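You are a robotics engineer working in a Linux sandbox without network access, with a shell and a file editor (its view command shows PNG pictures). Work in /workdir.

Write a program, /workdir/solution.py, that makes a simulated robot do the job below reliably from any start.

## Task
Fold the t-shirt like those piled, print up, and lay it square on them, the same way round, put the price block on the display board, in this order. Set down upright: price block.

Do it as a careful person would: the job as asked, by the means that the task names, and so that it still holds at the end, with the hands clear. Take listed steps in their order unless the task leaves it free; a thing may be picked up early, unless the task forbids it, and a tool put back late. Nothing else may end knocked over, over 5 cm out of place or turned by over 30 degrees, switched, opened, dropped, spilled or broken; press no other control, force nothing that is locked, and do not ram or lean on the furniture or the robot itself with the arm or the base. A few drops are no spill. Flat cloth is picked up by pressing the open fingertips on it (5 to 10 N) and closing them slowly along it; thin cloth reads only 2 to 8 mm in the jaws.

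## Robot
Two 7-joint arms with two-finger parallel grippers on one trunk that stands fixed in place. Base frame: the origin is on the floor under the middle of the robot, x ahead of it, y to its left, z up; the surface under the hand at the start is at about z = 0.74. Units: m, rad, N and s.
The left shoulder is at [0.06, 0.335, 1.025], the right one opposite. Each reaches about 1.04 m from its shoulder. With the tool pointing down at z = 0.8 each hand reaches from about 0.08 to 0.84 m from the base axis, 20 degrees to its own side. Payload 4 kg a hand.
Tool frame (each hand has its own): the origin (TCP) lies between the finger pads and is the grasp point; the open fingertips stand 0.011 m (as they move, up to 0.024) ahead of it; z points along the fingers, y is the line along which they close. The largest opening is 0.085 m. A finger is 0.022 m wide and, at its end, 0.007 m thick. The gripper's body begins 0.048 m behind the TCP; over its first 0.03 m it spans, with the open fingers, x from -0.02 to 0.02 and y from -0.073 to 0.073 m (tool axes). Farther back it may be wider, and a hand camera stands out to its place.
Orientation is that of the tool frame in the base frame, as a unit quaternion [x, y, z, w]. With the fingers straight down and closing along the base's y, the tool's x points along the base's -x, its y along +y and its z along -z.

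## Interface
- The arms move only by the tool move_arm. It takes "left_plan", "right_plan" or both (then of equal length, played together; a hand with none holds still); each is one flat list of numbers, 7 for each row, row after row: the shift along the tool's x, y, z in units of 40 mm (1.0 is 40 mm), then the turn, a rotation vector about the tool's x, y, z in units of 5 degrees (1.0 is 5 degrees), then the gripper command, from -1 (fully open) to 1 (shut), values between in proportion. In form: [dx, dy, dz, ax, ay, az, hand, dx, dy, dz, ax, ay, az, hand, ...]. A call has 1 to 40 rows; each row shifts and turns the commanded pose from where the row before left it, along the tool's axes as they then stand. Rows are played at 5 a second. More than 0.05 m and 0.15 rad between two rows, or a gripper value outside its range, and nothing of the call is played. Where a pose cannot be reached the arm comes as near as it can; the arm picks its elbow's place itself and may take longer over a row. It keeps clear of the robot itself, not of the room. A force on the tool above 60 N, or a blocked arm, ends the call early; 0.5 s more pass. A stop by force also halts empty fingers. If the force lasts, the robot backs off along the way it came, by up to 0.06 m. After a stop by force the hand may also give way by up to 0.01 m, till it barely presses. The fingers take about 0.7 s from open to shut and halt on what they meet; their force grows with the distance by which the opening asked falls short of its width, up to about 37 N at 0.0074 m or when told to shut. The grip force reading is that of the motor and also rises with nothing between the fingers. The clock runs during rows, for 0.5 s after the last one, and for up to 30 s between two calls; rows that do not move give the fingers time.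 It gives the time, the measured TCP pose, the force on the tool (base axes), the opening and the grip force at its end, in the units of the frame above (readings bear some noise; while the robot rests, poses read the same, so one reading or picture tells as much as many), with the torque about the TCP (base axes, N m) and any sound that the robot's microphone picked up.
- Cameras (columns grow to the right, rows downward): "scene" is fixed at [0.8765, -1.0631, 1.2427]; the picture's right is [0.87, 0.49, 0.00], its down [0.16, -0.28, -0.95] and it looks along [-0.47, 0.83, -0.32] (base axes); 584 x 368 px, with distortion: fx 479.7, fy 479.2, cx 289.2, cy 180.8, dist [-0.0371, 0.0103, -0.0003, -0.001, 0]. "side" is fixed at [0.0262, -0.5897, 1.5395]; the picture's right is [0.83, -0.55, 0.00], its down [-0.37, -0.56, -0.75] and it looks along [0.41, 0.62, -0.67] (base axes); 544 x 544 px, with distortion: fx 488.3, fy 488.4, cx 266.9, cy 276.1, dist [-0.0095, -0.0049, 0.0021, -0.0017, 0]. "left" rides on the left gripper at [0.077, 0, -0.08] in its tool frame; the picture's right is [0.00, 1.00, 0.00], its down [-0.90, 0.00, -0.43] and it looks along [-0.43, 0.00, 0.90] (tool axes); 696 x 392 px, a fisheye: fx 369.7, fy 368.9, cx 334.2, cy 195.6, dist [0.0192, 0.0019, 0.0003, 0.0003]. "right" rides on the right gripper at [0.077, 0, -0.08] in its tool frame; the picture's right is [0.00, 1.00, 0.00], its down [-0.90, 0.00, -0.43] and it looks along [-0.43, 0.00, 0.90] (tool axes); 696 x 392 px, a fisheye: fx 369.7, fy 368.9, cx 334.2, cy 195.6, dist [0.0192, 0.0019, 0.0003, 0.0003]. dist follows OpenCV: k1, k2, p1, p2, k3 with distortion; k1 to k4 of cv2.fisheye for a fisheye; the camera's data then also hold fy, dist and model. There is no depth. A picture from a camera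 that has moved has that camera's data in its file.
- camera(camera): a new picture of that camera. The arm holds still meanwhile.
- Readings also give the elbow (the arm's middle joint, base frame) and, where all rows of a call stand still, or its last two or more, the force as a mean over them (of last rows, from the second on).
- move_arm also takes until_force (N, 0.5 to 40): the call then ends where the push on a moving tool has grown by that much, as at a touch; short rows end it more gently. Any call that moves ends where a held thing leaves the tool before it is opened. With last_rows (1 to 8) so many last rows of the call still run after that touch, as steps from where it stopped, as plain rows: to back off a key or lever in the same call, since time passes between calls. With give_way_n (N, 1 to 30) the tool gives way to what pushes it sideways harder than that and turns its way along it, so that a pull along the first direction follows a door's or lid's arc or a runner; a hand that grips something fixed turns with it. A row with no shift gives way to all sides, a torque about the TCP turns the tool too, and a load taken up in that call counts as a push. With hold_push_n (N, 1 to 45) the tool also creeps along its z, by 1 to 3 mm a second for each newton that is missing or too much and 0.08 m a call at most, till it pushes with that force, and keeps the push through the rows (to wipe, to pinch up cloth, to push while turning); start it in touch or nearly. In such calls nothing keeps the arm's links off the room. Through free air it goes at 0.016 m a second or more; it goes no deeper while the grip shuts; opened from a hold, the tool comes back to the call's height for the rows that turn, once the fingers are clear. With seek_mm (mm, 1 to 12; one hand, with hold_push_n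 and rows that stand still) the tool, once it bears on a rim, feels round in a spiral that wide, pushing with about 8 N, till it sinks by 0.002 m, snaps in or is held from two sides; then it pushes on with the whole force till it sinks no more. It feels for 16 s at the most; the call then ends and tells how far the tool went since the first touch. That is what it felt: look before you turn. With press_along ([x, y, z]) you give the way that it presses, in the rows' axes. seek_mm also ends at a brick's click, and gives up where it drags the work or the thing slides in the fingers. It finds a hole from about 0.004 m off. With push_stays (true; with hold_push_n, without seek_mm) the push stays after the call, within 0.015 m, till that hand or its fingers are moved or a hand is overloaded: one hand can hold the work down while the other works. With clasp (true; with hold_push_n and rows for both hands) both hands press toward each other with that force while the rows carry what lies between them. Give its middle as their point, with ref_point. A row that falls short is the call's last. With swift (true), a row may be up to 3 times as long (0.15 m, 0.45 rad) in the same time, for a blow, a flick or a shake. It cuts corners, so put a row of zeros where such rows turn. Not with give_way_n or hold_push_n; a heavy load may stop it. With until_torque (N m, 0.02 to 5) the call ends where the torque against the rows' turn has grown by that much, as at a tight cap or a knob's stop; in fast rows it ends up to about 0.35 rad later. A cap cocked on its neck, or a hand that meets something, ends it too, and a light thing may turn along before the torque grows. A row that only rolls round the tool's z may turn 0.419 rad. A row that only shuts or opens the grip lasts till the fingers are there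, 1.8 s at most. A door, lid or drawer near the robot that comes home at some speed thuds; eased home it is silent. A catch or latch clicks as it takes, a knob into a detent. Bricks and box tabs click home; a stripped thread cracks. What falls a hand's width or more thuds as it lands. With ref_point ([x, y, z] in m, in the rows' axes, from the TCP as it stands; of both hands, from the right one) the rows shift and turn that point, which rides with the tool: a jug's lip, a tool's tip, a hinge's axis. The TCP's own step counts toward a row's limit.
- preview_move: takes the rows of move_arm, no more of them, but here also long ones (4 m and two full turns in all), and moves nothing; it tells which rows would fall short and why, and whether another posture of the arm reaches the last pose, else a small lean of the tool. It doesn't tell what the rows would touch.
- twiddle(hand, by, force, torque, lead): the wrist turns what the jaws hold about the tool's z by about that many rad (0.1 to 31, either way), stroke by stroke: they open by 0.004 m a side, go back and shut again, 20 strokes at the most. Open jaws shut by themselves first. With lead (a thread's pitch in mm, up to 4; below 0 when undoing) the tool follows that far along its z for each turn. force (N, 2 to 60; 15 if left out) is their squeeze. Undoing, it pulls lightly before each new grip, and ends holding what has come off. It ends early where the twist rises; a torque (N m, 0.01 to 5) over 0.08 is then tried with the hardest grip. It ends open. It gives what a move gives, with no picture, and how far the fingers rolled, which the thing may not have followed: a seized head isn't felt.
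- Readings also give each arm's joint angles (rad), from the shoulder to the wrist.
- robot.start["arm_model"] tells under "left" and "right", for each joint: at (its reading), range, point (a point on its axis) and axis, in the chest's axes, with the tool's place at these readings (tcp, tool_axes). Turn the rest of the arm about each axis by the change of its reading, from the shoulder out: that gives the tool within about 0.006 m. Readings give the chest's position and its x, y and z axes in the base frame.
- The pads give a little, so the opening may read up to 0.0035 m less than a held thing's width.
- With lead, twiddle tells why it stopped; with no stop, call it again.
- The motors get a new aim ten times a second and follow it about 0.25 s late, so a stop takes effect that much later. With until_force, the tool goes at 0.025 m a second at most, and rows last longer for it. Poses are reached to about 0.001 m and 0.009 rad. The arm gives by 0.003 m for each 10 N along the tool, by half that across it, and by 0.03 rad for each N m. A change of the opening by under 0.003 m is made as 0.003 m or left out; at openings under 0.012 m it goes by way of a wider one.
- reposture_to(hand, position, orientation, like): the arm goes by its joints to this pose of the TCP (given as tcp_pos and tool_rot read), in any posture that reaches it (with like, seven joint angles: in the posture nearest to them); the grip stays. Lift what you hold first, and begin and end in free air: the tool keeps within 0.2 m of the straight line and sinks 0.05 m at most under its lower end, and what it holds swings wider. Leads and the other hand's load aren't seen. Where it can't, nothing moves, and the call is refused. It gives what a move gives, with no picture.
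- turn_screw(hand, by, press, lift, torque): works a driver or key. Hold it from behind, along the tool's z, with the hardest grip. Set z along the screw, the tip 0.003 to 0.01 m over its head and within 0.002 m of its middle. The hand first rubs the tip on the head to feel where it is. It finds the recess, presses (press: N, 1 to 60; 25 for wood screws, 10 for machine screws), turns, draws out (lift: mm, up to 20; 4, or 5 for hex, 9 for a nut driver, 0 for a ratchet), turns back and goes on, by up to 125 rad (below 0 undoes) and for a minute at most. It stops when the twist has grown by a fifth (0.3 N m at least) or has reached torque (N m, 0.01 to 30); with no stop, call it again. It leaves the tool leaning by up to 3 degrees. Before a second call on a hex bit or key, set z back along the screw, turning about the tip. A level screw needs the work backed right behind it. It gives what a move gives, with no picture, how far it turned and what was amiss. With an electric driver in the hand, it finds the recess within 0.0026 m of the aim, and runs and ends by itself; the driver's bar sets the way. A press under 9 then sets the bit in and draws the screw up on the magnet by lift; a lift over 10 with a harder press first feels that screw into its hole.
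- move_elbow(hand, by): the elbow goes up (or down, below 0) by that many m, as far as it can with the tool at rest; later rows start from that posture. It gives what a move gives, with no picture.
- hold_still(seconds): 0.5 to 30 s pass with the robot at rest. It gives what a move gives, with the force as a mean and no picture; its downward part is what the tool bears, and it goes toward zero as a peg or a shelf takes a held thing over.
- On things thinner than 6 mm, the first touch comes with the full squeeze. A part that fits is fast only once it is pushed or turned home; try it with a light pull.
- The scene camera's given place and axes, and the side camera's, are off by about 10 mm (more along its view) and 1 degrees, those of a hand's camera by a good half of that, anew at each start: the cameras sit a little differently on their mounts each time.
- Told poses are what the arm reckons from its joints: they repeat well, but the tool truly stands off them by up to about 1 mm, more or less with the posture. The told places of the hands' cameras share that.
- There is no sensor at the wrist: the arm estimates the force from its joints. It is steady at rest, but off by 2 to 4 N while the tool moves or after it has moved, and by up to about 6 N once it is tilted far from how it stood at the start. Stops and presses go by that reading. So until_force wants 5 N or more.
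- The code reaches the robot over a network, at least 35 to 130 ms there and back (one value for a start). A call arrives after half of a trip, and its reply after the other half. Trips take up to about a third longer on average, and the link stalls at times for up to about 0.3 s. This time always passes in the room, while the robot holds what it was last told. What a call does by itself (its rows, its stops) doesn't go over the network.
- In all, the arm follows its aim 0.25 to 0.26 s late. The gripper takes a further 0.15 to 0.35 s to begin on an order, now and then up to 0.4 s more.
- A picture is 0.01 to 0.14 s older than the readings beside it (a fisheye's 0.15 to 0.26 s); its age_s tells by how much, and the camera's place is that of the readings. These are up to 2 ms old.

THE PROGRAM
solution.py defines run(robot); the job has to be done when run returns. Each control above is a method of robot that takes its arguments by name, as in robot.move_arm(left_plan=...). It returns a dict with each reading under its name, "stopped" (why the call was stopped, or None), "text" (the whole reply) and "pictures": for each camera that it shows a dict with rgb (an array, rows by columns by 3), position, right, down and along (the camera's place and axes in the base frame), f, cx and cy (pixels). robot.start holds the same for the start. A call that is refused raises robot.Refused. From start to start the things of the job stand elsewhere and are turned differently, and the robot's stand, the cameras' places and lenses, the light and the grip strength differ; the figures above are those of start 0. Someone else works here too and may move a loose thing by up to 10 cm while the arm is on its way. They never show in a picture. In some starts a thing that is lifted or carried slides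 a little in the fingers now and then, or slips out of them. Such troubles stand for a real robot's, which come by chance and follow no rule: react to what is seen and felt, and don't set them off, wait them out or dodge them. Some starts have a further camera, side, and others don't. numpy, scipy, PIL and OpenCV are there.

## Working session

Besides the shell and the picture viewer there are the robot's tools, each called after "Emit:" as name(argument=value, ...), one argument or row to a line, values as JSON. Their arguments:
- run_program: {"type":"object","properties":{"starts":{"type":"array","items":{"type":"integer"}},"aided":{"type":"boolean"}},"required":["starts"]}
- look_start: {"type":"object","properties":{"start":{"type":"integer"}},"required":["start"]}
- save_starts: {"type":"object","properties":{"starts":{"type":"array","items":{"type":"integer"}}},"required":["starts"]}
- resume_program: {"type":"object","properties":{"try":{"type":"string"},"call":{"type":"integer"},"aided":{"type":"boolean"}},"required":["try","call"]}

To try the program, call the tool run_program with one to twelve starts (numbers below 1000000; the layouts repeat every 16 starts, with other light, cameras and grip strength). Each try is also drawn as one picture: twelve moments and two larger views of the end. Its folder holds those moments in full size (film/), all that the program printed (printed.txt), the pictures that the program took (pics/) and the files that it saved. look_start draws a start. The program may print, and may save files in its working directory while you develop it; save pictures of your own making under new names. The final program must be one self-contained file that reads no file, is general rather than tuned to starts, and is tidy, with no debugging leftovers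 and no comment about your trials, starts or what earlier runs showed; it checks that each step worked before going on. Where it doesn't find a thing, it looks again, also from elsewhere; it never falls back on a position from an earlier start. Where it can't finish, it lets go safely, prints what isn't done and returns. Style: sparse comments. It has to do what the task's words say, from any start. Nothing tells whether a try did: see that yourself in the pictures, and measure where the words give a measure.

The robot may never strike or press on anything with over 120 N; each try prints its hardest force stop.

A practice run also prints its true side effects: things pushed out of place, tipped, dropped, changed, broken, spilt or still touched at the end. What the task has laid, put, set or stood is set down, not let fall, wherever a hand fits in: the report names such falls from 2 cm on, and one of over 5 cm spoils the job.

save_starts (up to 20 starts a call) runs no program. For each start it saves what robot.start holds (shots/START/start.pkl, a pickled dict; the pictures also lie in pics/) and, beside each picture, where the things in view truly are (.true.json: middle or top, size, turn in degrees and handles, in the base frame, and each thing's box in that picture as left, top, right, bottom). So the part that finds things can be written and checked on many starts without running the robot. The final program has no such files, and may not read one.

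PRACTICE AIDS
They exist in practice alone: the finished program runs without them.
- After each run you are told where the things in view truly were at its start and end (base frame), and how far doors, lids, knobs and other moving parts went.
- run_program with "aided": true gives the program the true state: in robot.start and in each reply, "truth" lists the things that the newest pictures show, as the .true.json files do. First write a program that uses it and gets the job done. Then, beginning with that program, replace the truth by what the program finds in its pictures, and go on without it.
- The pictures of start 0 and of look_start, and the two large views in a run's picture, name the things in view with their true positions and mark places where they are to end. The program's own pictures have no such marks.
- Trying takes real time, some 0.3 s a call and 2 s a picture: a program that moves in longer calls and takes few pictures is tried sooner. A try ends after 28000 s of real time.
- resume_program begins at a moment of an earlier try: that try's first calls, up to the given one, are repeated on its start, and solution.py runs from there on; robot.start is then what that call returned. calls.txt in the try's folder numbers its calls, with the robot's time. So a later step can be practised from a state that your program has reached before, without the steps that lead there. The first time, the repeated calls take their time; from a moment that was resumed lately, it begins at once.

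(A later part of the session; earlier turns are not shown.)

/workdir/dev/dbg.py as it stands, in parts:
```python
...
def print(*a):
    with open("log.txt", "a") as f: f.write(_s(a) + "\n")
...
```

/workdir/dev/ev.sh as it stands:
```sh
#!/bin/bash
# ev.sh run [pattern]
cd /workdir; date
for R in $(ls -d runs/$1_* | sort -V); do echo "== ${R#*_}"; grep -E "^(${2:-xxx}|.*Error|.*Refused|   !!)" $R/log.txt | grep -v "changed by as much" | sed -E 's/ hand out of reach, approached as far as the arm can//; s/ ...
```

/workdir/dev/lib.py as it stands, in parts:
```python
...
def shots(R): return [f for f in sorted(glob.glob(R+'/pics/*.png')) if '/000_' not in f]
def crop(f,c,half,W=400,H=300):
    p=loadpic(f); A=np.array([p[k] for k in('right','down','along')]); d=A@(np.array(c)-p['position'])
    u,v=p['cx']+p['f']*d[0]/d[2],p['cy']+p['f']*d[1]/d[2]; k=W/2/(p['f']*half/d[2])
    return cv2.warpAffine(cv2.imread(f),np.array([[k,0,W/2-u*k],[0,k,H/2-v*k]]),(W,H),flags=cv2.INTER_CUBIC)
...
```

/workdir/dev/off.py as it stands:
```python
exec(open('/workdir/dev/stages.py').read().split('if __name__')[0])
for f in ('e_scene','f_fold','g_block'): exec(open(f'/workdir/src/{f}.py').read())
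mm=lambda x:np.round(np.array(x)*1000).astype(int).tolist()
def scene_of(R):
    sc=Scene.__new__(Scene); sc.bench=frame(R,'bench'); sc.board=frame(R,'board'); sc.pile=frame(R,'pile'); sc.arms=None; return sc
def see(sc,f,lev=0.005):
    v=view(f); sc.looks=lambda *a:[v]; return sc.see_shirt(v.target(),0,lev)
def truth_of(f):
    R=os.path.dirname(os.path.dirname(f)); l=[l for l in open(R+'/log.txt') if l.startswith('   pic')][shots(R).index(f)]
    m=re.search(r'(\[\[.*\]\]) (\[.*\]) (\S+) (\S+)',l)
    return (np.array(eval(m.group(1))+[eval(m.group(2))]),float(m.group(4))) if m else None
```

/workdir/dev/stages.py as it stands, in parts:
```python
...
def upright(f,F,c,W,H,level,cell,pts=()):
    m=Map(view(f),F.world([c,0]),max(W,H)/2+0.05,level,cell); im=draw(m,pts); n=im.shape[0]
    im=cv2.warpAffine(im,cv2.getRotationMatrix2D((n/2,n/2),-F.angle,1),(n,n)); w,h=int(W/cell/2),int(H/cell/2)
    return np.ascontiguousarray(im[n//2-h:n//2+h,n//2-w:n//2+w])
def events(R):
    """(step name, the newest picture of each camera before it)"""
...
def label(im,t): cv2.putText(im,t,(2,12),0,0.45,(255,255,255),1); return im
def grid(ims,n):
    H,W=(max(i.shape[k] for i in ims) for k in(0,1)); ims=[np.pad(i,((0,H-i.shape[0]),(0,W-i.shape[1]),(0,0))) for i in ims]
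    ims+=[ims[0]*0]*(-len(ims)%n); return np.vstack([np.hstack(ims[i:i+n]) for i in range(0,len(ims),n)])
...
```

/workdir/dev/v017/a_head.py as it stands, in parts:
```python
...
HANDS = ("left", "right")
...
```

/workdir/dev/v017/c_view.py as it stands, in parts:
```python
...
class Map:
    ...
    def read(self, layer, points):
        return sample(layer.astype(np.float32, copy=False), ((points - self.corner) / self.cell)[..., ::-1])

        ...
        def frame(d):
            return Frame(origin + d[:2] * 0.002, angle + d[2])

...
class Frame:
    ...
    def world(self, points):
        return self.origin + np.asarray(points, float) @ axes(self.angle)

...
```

Emit:
run_program(
  starts=[44,45,46,47,48,49,50,51,52,53,54,55],
  aided=true,
)

```text
start 44: the program ran to its end; ended at 239 s after 99 calls; force stops 0; side effects: none; picture: runs/020_start44/film.png
truly, at the start (base frame, m): yellow t-shirt middle [0.678, -0.338, 0.772], its own corners (two of the hem, then the upper outer ends) [[0.599, -0.327, 0.741], [0.672, -0.334, 0.741], [0.707, -0.445, 0.741], [0.639, -0.252, 0.741]], the middle of its top edge [0.756, -0.377, 0.745], 21% lying open; price block middle [0.588, 0.545, 0.758], turned -91.0 degrees; display board top [0.509, 0.3, 0.752], turned -93.0 degrees; folded yellow t-shirt middle [0.672, 0.289, 0.783], turned -92.0 degrees; display board middle [0.639, 0.293, 0.746], turned -93.0 degrees; folded yellow t-shirt middle [0.675, 0.292, 0.762], turned -94.0 degrees
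truly, at the end (base frame, m): yellow t-shirt middle [0.676, 0.28, 0.806], its own corners (two of the hem, then the upper outer ends) [[0.791, 0.352, 0.795], [0.774, 0.222, 0.8], [0.723, 0.318, 0.808], [0.738, 0.234, 0.806]], the middle of its top edge [0.781, 0.253, 0.796], 27% lying open; price block middle [0.509, 0.3, 0.77], turned -94.0 degrees; display board top [0.509, 0.3, 0.752], turned -93.0 degrees; folded yellow t-shirt middle [0.672, 0.289, 0.783], turned -92.0 degrees; display board middle [0.639, 0.293, 0.746], turned -93.0 degrees; folded yellow t-shirt middle [0.675, 0.292, 0.762], turned -94.0 degrees

start 45: the program ran to its end; ended at 74 s after 26 calls; force stops 1, the hardest at 60 N; side effects: none; picture: runs/020_start45/film.png
truly, at the start (base frame, m): yellow t-shirt middle [0.645, -0.473, 0.772], its own corners (two of the hem, then the upper outer ends) [[0.57, -0.448, 0.741], [0.64, -0.467, 0.741], [0.655, -0.583, 0.741], [0.623, -0.381, 0.741]], the middle of its top edge [0.715, -0.525, 0.745], 20% lying open; price block middle [0.534, 0.4, 0.758], turned -64.0 degrees; display board top [0.452, 0.15, 0.752], turned -85.0 degrees; folded yellow t-shirt middle [0.615, 0.161, 0.783], turned -84.0 degrees; display board middle [0.582, 0.161, 0.746], turned -85.0 degrees; folded yellow t-shirt middle [0.618, 0.165, 0.762], turned -86.0 degrees
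truly, at the end (base frame, m): yellow t-shirt middle [0.6, -0.213, 0.747], its own corners (two of the hem, then the upper outer ends) [[0.758, -0.034, 0.757], [0.827, -0.318, 0.754], [0.56, -0.463, 0.742], [0.47, -0.005, 0.743]], the middle of its top edge [0.458, -0.232, 0.742], 81% lying open; price block middle [0.534, 0.4, 0.758], turned -64.0 degrees; display board top [0.452, 0.15, 0.752], turned -85.0 degrees; display board middle [0.582, 0.161, 0.746], turned -85.0 degrees; folded yellow t-shirt middle [0.615, 0.161, 0.783], turned -84.0 degrees; folded yellow t-shirt middle [0.618, 0.165, 0.762], turned -86.0 degrees

start 46: the program ran to its end; ended at 256 s after 103 calls; force stops 0; side effects: none; picture: runs/020_start46/film.png
truly, at the start (base frame, m): yellow t-shirt middle [0.518, 0.024, 0.772], its own corners (two of the hem, then the upper outer ends) [[0.447, -0.013, 0.741], [0.51, 0.024, 0.741], [0.603, -0.046, 0.741], [0.436, 0.072, 0.741]], the middle of its top edge [0.604, 0.037, 0.745], 20% lying open; price block middle [0.413, 0.911, 0.758], turned -81.0 degrees; display board top [0.381, 0.712, 0.752], turned -105.0 degrees; folded yellow t-shirt middle [0.538, 0.667, 0.783], turned -105.0 degrees; folded yellow t-shirt middle [0.542, 0.669, 0.762], turned -106.0 degrees; display board middle [0.507, 0.678, 0.746], turned -105.0 degrees
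truly, at the end (base frame, m): yellow t-shirt middle [0.56, 0.675, 0.811], its own corners (two of the hem, then the upper outer ends) [[0.627, 0.671, 0.805], [0.638, 0.62, 0.799], [0.645, 0.673, 0.802], [0.593, 0.629, 0.805]], the middle of its top edge [0.682, 0.656, 0.803], 26% lying open; price block middle [0.376, 0.718, 0.77], turned -106.0 degrees; display board top [0.381, 0.712, 0.752], turned -105.0 degrees; folded yellow t-shirt middle [0.538, 0.667, 0.783], turned -105.0 degrees; display board middle [0.507, 0.678, 0.746], turned -105.0 degrees; folded yellow t-shirt middle [0.542, 0.669, 0.762], turned -106.0 degrees

start 47: the program ran to its end; ended at 217 s after 92 calls; force stops 0; side effects: none; picture: runs/020_start47/film.png
truly, at the start (base frame, m): yellow t-shirt middle [0.459, -0.403, 0.772], its own corners (two of the hem, then the upper outer ends) [[0.382, -0.422, 0.741], [0.452, -0.401, 0.741], [0.526, -0.491, 0.741], [0.392, -0.337, 0.741]], the middle of its top edge [0.546, -0.411, 0.745], 21% lying open; price block middle [0.43, 0.504, 0.758], turned -69.0 degrees; display board top [0.365, 0.31, 0.752], turned -93.0 degrees; folded yellow t-shirt middle [0.528, 0.298, 0.783], turned -93.0 degrees; folded yellow t-shirt middle [0.531, 0.301, 0.762], turned -94.0 degrees; display board middle [0.495, 0.302, 0.746], turned -93.0 degrees
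truly, at the end (base frame, m): yellow t-shirt middle [0.539, 0.297, 0.805], its own corners (two of the hem, then the upper outer ends) [[0.632, 0.337, 0.791], [0.621, 0.251, 0.797], [0.594, 0.337, 0.806], [0.601, 0.255, 0.806]], the middle of its top edge [0.642, 0.29, 0.774], 27% lying open; price block middle [0.358, 0.308, 0.77], turned -93.0 degrees; display board top [0.365, 0.31, 0.752], turned -93.0 degrees; folded yellow t-shirt middle [0.504, 0.299, 0.783], turned -93.0 degrees; display board middle [0.495, 0.302, 0.746], turned -93.0 degrees; folded yellow t-shirt middle [0.531, 0.301, 0.762], turned -94.0 degrees

start 48: the program ran to its end; ended at 228 s after 95 calls; force stops 0; side effects: none; picture: runs/020_start48/film.png
truly, at the start (base frame, m): yellow t-shirt middle [0.53, -0.367, 0.772], its own corners (two of the hem, then the upper outer ends) [[0.456, -0.396, 0.741], [0.523, -0.366, 0.741], [0.608, -0.445, 0.741], [0.454, -0.311, 0.741]], the middle of its top edge [0.617, -0.363, 0.745], 20% lying open; price block middle [0.403, 0.467, 0.758], turned -84.0 degrees; display board top [0.376, 0.209, 0.752], turned -74.0 degrees; folded yellow t-shirt middle [0.534, 0.253, 0.783], turned -73.0 degrees; folded yellow t-shirt middle [0.536, 0.256, 0.762], turned -74.0 degrees; display board middle [0.501, 0.245, 0.746], turned -74.0 degrees
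truly, at the end (base frame, m): yellow t-shirt middle [0.537, 0.251, 0.806], its own corners (two of the hem, then the upper outer ends) [[0.616, 0.312, 0.801], [0.627, 0.21, 0.803], [0.562, 0.273, 0.806], [0.6, 0.272, 0.811]], the middle of its top edge [0.657, 0.268, 0.789], 28% lying open; price block middle [0.373, 0.206, 0.77], turned -73.0 degrees; display board top [0.376, 0.209, 0.752], turned -74.0 degrees; folded yellow t-shirt middle [0.534, 0.252, 0.783], turned -73.0 degrees; display board middle [0.501, 0.245, 0.746], turned -74.0 degrees; folded yellow t-shirt middle [0.535, 0.256, 0.762], turned -74.0 degrees

start 49: the program ran to its end; ended at 194 s after 85 calls; force stops 0; side effects: none; picture: runs/020_start49/film.png
truly, at the start (base frame, m): yellow t-shirt middle [0.639, -0.446, 0.772], its own corners (two of the hem, then the upper outer ends) [[0.561, -0.434, 0.741], [0.633, -0.441, 0.741], [0.666, -0.553, 0.741], [0.602, -0.359, 0.741]], the middle of its top edge [0.716, -0.487, 0.745], 21% lying open; price block middle [0.585, 0.312, 0.758], turned -87.0 degrees; display board top [0.515, 0.114, 0.752], turned -88.0 degrees; folded yellow t-shirt middle [0.679, 0.118, 0.783], turned -87.0 degrees; display board middle [0.645, 0.119, 0.746], turned -88.0 degrees; folded yellow t-shirt middle [0.681, 0.121, 0.762], turned -89.0 degrees
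truly, at the end (base frame, m): yellow t-shirt middle [0.739, 0.138, 0.801], its own corners (two of the hem, then the upper outer ends) [[0.75, 0.139, 0.795], [0.752, 0.059, 0.795], [0.824, 0.107, 0.745], [0.826, 0.212, 0.748]], the middle of its top edge [0.835, 0.138, 0.745], 29% lying open; price block middle [0.514, 0.113, 0.77], turned -88.0 degrees; display board top [0.515, 0.114, 0.752], turned -88.0 degrees; folded yellow t-shirt middle [0.678, 0.118, 0.783], turned -87.0 degrees; display board middle [0.645, 0.119, 0.746], turned -88.0 degrees; folded yellow t-shirt middle [0.681, 0.121, 0.762], turned -89.0 degrees

start 50: the program ran to its end; ended at 189 s after 82 calls; force stops 0; side effects: none; picture: runs/020_start50/film.png
truly, at the start (base frame, m): yellow t-shirt middle [0.652, -0.438, 0.772], its own corners (two of the hem, then the upper outer ends) [[0.573, -0.447, 0.741], [0.645, -0.435, 0.741], [0.707, -0.534, 0.741], [0.592, -0.365, 0.741]], the middle of its top edge [0.737, -0.456, 0.745], 21% lying open; price block middle [0.511, 0.403, 0.758], turned -84.0 degrees; display board top [0.46, 0.152, 0.752], turned -87.0 degrees; folded yellow t-shirt middle [0.624, 0.158, 0.783], turned -86.0 degrees; folded yellow t-shirt middle [0.626, 0.161, 0.762], turned -88.0 degrees; display board middle [0.59, 0.158, 0.746], turned -87.0 degrees
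truly, at the end (base frame, m): yellow t-shirt middle [0.634, 0.16, 0.806], its own corners (two of the hem, then the upper outer ends) [[0.727, 0.222, 0.802], [0.729, 0.107, 0.797], [0.663, 0.192, 0.802], [0.692, 0.117, 0.806]], the middle of its top edge [0.745, 0.137, 0.787], 28% lying open; price block middle [0.461, 0.151, 0.77], turned -87.0 degrees; display board top [0.46, 0.152, 0.752], turned -87.0 degrees; folded yellow t-shirt middle [0.623, 0.158, 0.783], turned -86.0 degrees; display board middle [0.59, 0.158, 0.746], turned -87.0 degrees; folded yellow t-shirt middle [0.626, 0.161, 0.762], turned -88.0 degrees

start 51: the program ran to its end; ended at 92 s after 34 calls; force stops 0; side effects: none; picture: runs/020_start51/film.png
truly, at the start (base frame, m): yellow t-shirt middle [0.681, -0.469, 0.772], its own corners (two of the hem, then the upper outer ends) [[0.604, -0.449, 0.741], [0.676, -0.463, 0.741], [0.697, -0.578, 0.741], [0.652, -0.379, 0.741]], the middle of its top edge [0.754, -0.516, 0.745], 21% lying open; price block middle [0.519, 0.378, 0.758], turned -63.0 degrees; display board top [0.461, 0.207, 0.752], turned -97.0 degrees; folded yellow t-shirt middle [0.623, 0.185, 0.783], turned -96.0 degrees; folded yellow t-shirt middle [0.626, 0.188, 0.762], turned -98.0 degrees; display board middle [0.59, 0.191, 0.746], turned -97.0 degrees
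truly, at the end (base frame, m): yellow t-shirt middle [0.585, -0.251, 0.756], its own corners (two of the hem, then the upper outer ends) [[0.698, -0.05, 0.754], [0.719, -0.345, 0.757], [0.545, -0.431, 0.757], [0.554, -0.286, 0.777]], the middle of its top edge [0.503, -0.253, 0.75], 48% lying open; price block middle [0.519, 0.378, 0.758], turned -63.0 degrees; display board top [0.461, 0.207, 0.752], turned -97.0 degrees; folded yellow t-shirt middle [0.623, 0.185, 0.783], turned -96.0 degrees; folded yellow t-shirt middle [0.626, 0.188, 0.762], turned -98.0 degrees; display board middle [0.59, 0.191, 0.746], turned -97.0 degrees

start 52: the program ran to its end; ended at 33 s after 12 calls; force stops 0; side effects: kids tee is still touched; picture: runs/020_start52/film.png
truly, at the start (base frame, m): yellow t-shirt middle [0.443, -0.579, 0.772], its own corners (two of the hem, then the upper outer ends) [[0.364, -0.569, 0.741], [0.437, -0.575, 0.741], [0.473, -0.685, 0.741], [0.403, -0.494, 0.741]], the middle of its top edge [0.521, -0.618, 0.745], 21% lying open; price block middle [0.411, 0.31, 0.758], turned -92.0 degrees; display board top [0.377, 0.084, 0.752], turned -88.0 degrees; folded yellow t-shirt middle [0.54, 0.087, 0.783], turned -88.0 degrees; display board middle [0.507, 0.088, 0.746], turned -88.0 degrees; folded yellow t-shirt middle [0.543, 0.09, 0.762], turned -89.0 degrees
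truly, at the end (base frame, m): yellow t-shirt middle [0.416, -0.669, 0.902], its own corners (two of the hem, then the upper outer ends) [[0.405, -0.847, 0.729], [0.281, -0.654, 0.856], [0.418, -0.587, 1.154], [0.489, -0.678, 0.741]], the middle of its top edge [0.427, -0.717, 0.952], 18% lying open; price block middle [0.411, 0.31, 0.758], turned -92.0 degrees; display board top [0.377, 0.084, 0.752], turned -88.0 degrees

start 53: the program ran to its end; ended at 72 s after 25 calls; force stops 0; side effects: none; picture: runs/020_start53/film.png
truly, at the start (base frame, m): yellow t-shirt middle [0.505, -0.268, 0.772], its own corners (two of the hem, then the upper outer ends) [[0.426, -0.275, 0.741], [0.498, -0.265, 0.741], [0.557, -0.365, 0.741], [0.448, -0.193, 0.741]], the middle of its top edge [0.589, -0.289, 0.745], 21% lying open; price block middle [0.472, 0.503, 0.758], turned -101.0 degrees; display board top [0.426, 0.291, 0.752], turned -88.0 degrees; folded yellow t-shirt middle [0.589, 0.295, 0.783], turned -87.0 degrees; folded yellow t-shirt middle [0.592, 0.299, 0.762], turned -88.0 degrees; display board middle [0.556, 0.296, 0.746], turned -88.0 degrees
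truly, at the end (base frame, m): yellow t-shirt middle [0.581, -0.069, 0.757], its own corners (two of the hem, then the upper outer ends) [[0.767, 0.038, 0.761], [0.759, -0.248, 0.76], [0.526, -0.136, 0.842], [0.491, 0.114, 0.75]], the middle of its top edge [0.484, -0.041, 0.807], 59% lying open; price block middle [0.472, 0.503, 0.758], turned -101.0 degrees; display board top [0.426, 0.291, 0.752], turned -88.0 degrees; folded yellow t-shirt middle [0.589, 0.295, 0.783], turned -87.0 degrees; display board middle [0.556, 0.296, 0.746], turned -88.0 degrees; folded yellow t-shirt middle [0.592, 0.299, 0.762], turned -88.0 degrees

start 54: the program ran to its end; ended at 203 s after 84 calls; force stops 0; side effects: none; picture: runs/020_start54/film.png
truly, at the start (base frame, m): yellow t-shirt middle [0.707, -0.388, 0.772], its own corners (two of the hem, then the upper outer ends) [[0.63, -0.367, 0.741], [0.702, -0.382, 0.741], [0.723, -0.497, 0.741], [0.679, -0.297, 0.741]], the middle of its top edge [0.779, -0.436, 0.745], 20% lying open; price block middle [0.599, 0.504, 0.758], turned -114.0 degrees; display board top [0.569, 0.258, 0.752], turned -95.0 degrees; folded yellow t-shirt middle [0.732, 0.241, 0.783], turned -95.0 degrees; display board middle [0.699, 0.246, 0.746], turned -95.0 degrees; folded yellow t-shirt middle [0.735, 0.244, 0.762], turned -96.0 degrees
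truly, at the end (base frame, m): yellow t-shirt middle [0.748, 0.241, 0.806], its own corners (two of the hem, then the upper outer ends) [[0.865, 0.287, 0.801], [0.85, 0.178, 0.804], [0.781, 0.267, 0.805], [0.793, 0.204, 0.801]], the middle of its top edge [0.848, 0.222, 0.8], 27% lying open; price block middle [0.569, 0.259, 0.77], turned -96.0 degrees; display board top [0.569, 0.258, 0.752], turned -95.0 degrees; folded yellow t-shirt middle [0.732, 0.241, 0.783], turned -95.0 degrees; display board middle [0.699, 0.246, 0.746], turned -95.0 degrees; folded yellow t-shirt middle [0.735, 0.244, 0.762], turned -96.0 degrees

start 55: the program ran to its end; ended at 158 s after 60 calls; force stops 0; side effects: kids tee is still touched; picture: runs/020_start55/film.png
truly, at the start (base frame, m): yellow t-shirt middle [0.389, -0.446, 0.772], its own corners (two of the hem, then the upper outer ends) [[0.313, -0.467, 0.741], [0.382, -0.444, 0.741], [0.458, -0.532, 0.741], [0.32, -0.382, 0.741]], the middle of its top edge [0.476, -0.451, 0.745], 21% lying open; price block middle [0.358, 0.454, 0.758], turned -83.0 degrees; display board top [0.311, 0.197, 0.752], turned -93.0 degrees; folded yellow t-shirt middle [0.474, 0.187, 0.783], turned -92.0 degrees; folded yellow t-shirt middle [0.477, 0.19, 0.762], turned -94.0 degrees; display board middle [0.441, 0.191, 0.746], turned -93.0 degrees
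truly, at the end (base frame, m): yellow t-shirt middle [0.646, -0.308, 0.749], its own corners (two of the hem, then the upper outer ends) [[0.84, -0.21, 0.745], [0.833, -0.21, 0.745], [0.57, -0.352, 0.757], [0.57, -0.413, 0.767]], the middle of its top edge [0.469, -0.395, 0.742], 46% lying open; price block middle [0.358, 0.454, 0.758], turned -83.0 degrees; display board top [0.311, 0.197, 0.752], turned -93.0 degrees
```

```bash
cd /workdir && python3 dev/stages.py 020 0.002 && python3 dev/tab.py 020;  dev/ev.sh 020 "Trouble in (go|pinch|carry)" 100 | tr '\n' ' ' | sed 's/== /\n/g' | awk 'NF>1'
```

```text
44 hemW 150 L [209, 207] W [174, 169] hem [[-8, 22], [-4, -23]] -> [[116, 67], [103, -63]] [2, 7] neck [109, -32] top 35 [37] w ['4.3', '6.2'] held [110, -33]
/workdir/runs/020_start45 IndexError('list index out of range')
46 hemW 146 L [212, 220] W [184, 186] hem [[29, 2], [35, -37]] -> [[84, 23], [107, -23]] [12, 6] neck [141, 22] top 49 [44] w ['4.0'] held [146, 22]
47 hemW 149 L [207, 208] W [186, 179] hem [[16, -7], [18, -42]] -> [[106, 43], [97, -43]] [-2, 4] neck [117, -3] top 44 [35] w ['7.7', '7.1'] held [118, -2]
48 hemW 149 L [213, 212] W [169, 181] hem [[36, -7], [26, -22]] -> [[93, 32], [73, -68]] [8, 10] neck [119, -22] top 52 [34] w ['7.6', '6.9'] held [120, -25]
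49 hemW 0 L [185, 189] W [195, 173] hem [[65, -2], [47, -32]] -> [[68, 18], [65, -62]] [2, 2] neck [153, 12] top 59 [54] w ['3.6'] held [155, 11]
50 hemW 149 L [203, 208] W [180, 173] hem [[18, 1], [3, -22]] -> [[103, 58], [96, -56]] [9, 4] neck [114, -28] top 41 [38] w ['5.9', '6.5'] held [115, -29]
/workdir/runs/020_start51 IndexError('list index out of range')
/workdir/runs/020_start52 IndexError('list index out of range')
/workdir/runs/020_start53 IndexError('list index out of range')
54 hemW 144 L [192, 188] W [175, 170] hem [[4, 19], [-5, -11]] -> [[126, 55], [118, -55]] [8, 11] neck [113, -11] top 54 [38] w ['4.1', '6.7'] held [115, -10]
/workdir/runs/020_start55 IndexError('list index out of range')
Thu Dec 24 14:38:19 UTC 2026 
start45    !! 26 stopped in right hand): the force on the tool passed its limit at 60 N  [0.401, 0.78, -0.18 Trouble in go stopped in right hand): the force on the tool passed its limit at 60 N  
start51 Trouble in pinch the fingers caught no cloth 
start52    !! 12 stopped in left hand): the held thing left the tool; the commanded pose is now the measured Trouble in go stopped in left hand): the held thing left the tool; the commanded pose is now the mea Trouble in carry stopped in left hand): the held thing left the tool; the commanded pose is now the  
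start53    !! 25 stopped in right hand): the arm was blocked; the commanded pose is now the measured one [0. Trouble in go stopped in right hand): the arm was blocked; the commanded pose is now the measured on 
start55 Trouble in go a hand did not get there Trouble in pinch a hand did not get there 
```

View /tmp/m1.jpg

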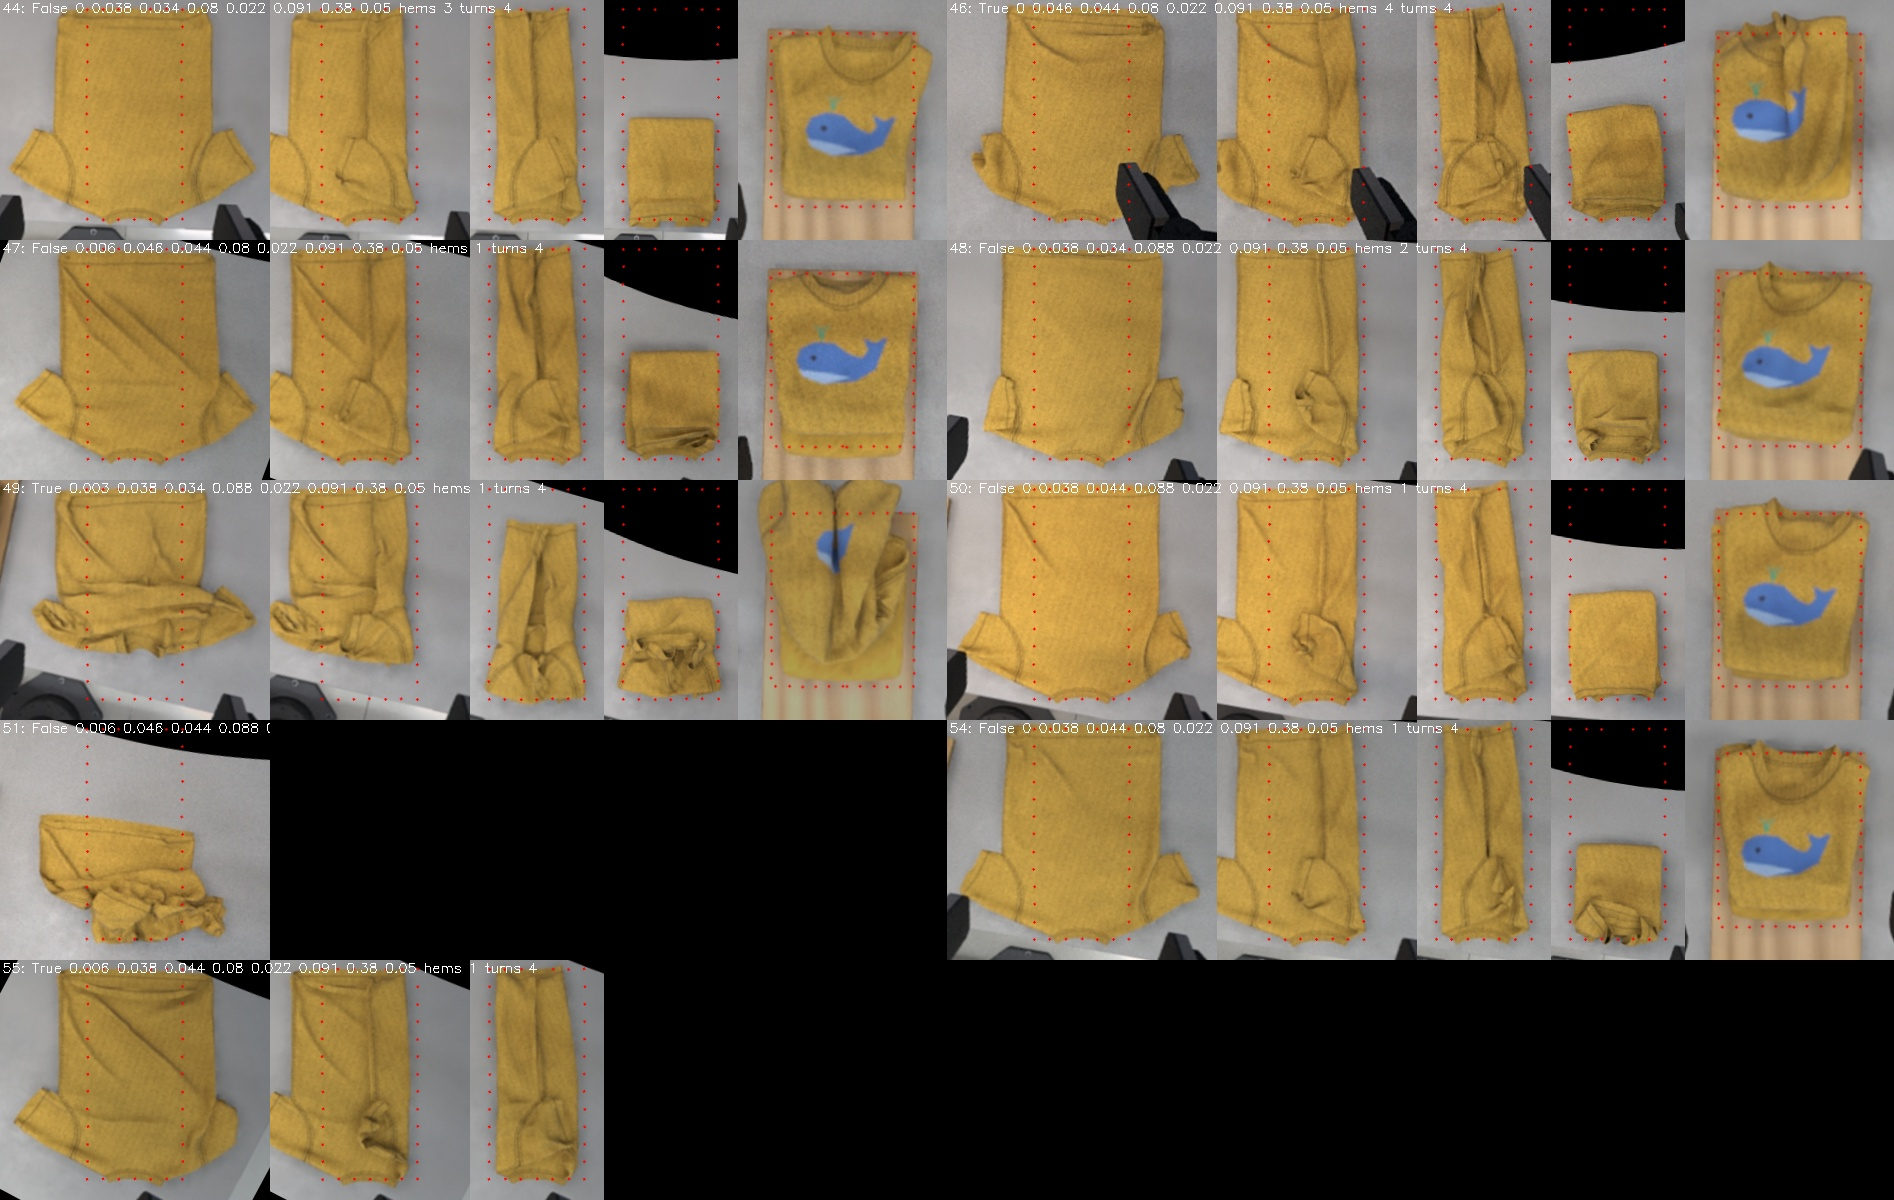

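```bash
cd /workdir && for s in 52 55; do grep -v "pic " runs/020_start$s/log.txt | grep -B4 -m1 "Trouble in go" | cut -c1-260; done; for s in 44 46 48; do grep -E "^(flat_frame|>lay_by)" runs/020_start$s/log.txt | cut -c1-60 | tr '\n' '|'; echo; done; python3 - <<'E'
exec(open('/workdir/dev/off.py').read())
ims=[]
for k in (44,47,48,50,54):
    R=f'/workdir/runs/020_start{k}'; p=frame(R,'pile'); E=events(R)
    Sc=[f for f in shots(R) if 'scene' in f]
    c=[e for e in E if e[0]=='see_collar']
    print(k,[e[2].split()[1:3] for e in c])
    ims+=[np.vstack([label(crop(Sc[0],[*p.world([0.1,0]),0.92],0.19,360,330),str(k))]+[cv2.resize(cv2.imread(c[1][1][h]),(360,203)) for h in HANDS]+[crop(Sc[-1],[*p.origin,0.8],0.17,360,200)])]
cv2.imwrite('/tmp/m2.jpg',grid(ims,5))
E
```

```text
pinch t=24 real=67 | l at=[0.402, -0.476, 0.0] w=1.3 F=[2.3, 1.5, -0.9] o=[18, -28, -58]
is_edge True #10
pinch t=27 real=167 | l at=[0.402, -0.476, 0.0] w=1.3 F=[2.2, 0.7, -0.4] o=[18, -28, -58] | r at=[0.469, -0.688, 0.0] w=2.8 F=[2.4, 1.0, 6.1] o=[0, 0, -59]
   !! 12 stopped in row 30 (left hand): the held thing left the tool; the commanded pose is now the measured one [0.937, 0.344, -0.342, 1.087, 0.26, 1.449, 0.0] [-1.063, 0.44, -0.438, 0.962, -0.122, 1.862, 2.597]
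Trouble in go stopped in row 30 (left hand): the held thing left the tool; the commanded pose is now the measured one
carry t=144 real=570 | l at=[0.556, -0.406, 0.016] w=2.3 F=[1.1, 1.2, -0.3] o=[20, -28, 12]
fold_side  [0.464, -0.402] 27.3 #56
strip_frame [0.461, -0.389] 24.1 #56
>fold_in_half #56   [0.461, -0.389] 24.1
Trouble in go a hand did not get there
flat_frame [0.582, -0.353] -7.4 0.128 #4|>lay_by_cuffs #4  |flat_frame [0.404, -0.184] 12.7 0.45 #16|>lay_by_hem #16   [0.474, -0.148] 5.9 -1|flat_frame [0.455, -0.149] 7.1 0.633 #24|>lay_by_hem #24   [0.863, -0.1] 4.9 1|flat_frame [0.457, -0.169] 7.7 0.817 #31|>lay_by_hem #31   [0.868, -0.119] 8.3 1|flat_frame [0.448, -0.154] 3.0 0.961 #38|
flat_frame [0.416, 0.079] 3.2 0.144 #6|>lay_by_cuffs #6  |flat_frame [0.359, 0.185] -7.8 0.583 #17|>lay_by_hem #17   [0.451, 0.174] -9.1 -1|flat_frame [0.43, 0.132] -1.6 0.628 #24|>lay_by_hem #24   [0.46, 0.238] -22.6 -1|flat_frame [0.413, 0.168] -8.1 0.483 #31|>lay_by_hem #31   [0.47, 0.182] -15.8 -1|flat_frame [0.43, 0.14] -4.8 0.594 #38|>lay_by_hem #38   [0.85, 0.104] -4.6 1|flat_frame [0.417, 0.148] -1.1 0.911 #45|
flat_frame [0.424, -0.391] -6.1 0.078 #5|>lay_by_cuffs #5  |flat_frame [0.461, -0.242] 12.6 0.6 #16|>lay_by_hem #16   [0.45, -0.225] 6.9 -1|flat_frame [0.412, -0.231] 9.6 0.983 #24|>lay_by_hem #24   [0.832, -0.167] 8.9 1|flat_frame [0.426, -0.246] 11.0 0.967 #32|
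44 [['[0.118,', '-0.03]'], ['[0.114,', '-0.03]'], ['[0.112,', '-0.029]']]
47 [['[0.143,', '0.003]'], ['[0.146,', '0.009]'], ['[0.131,', '-0.002]']]
48 [['[0.136,', '-0.014]'], ['[0.125,', '-0.041]'], ['[0.124,', '-0.006]']]
50 [['[0.134,', '-0.022]'], ['[0.139,', '-0.024]'], ['[0.125,', '-0.023]']]
54 [['[0.131,', '-0.01]'], ['[0.13,', '-0.003]'], ['[0.114,', '-0.003]']]
```

View /tmp/m2.jpg

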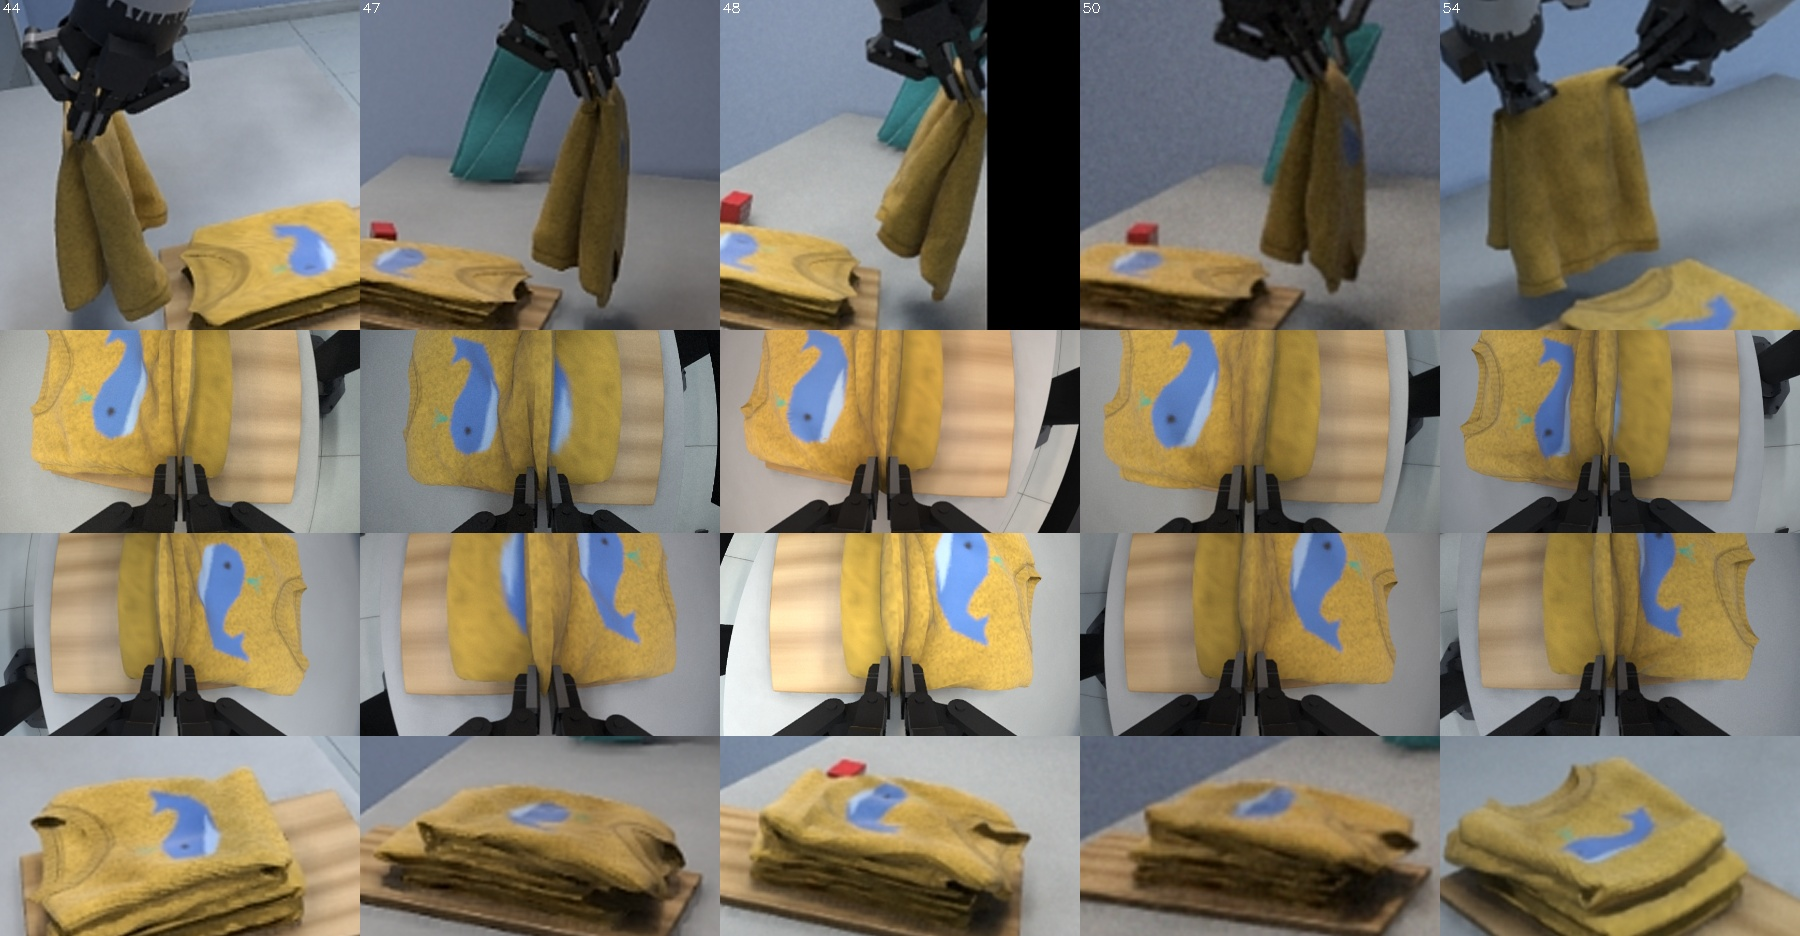

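```bash
cd /workdir && for r in 017 018 019 020; do for f in runs/${r}_*/log.txt; do grep -A5 -m1 ">lay_by_cuffs" $f | grep ^pinch | tail -1 | grep -o "w=[0-9.]*" | tr '\n' ' ' | sed 's/w=//g'; echo -n "| "; done; echo; done; python3 - <<'E'
exec(open('/workdir/dev/off.py').read())
ims=[]
for k in (44,46,48):
    R=f'/workdir/runs/020_start{k}'; b=frame(R,'bench'); E=events(R)
    for e in [e for e in E if e[0]=='flat_frame'][1:]:
        ims.append(label(upright(e[1]['right'],b,0.2,0.62,0.56,0.005,0.0022),str(k)+' '+e[2].split()[-2]))
cv2.imwrite('/tmp/m2.jpg',grid(ims,6))
E
```

```text
1.9 2.4 | 2.0 2.3 | 2.5 2.5 | 2.3 2.3 | 2.5 2.5 | 1.6 2.3 | 2.4 2.1 | 2.0 2.4 | 2.0 2.8 | 2.0 2.7 | 2.0 2.4 | 2.4 2.4 | 
2.0 2.3 | 2.0 2.4 | 1.9 1.9 | 2.0 2.3 | 2.5 2.5 | 2.3 2.3 | 2.8 2.5 | 1.6 2.3 | 2.1 2.1 | 2.0 2.4 | 2.0 2.8 | 2.0 2.7 | 
2.0 2.3 | 2.0 2.4 | 2.4 2.4 | 1.9 2.8 | 2.3 2.3 | 2.4 2.4 | 1.9 1.9 | 2.1 2.3 | 1.5 2.4 | 2.2 2.2 | 1.9 2.2 | 1.7 2.7 | 
2.0 2.3 | 2.0 2.4 | 2.4 2.4 | 2.5 2.5 | 2.3 2.3 | 2.8 2.4 | 1.9 1.9 | 2.1 2.3 | 1.3 2.8 | 2.2 2.2 | 2.2 2.2 | 3.2 2.7 | 
```

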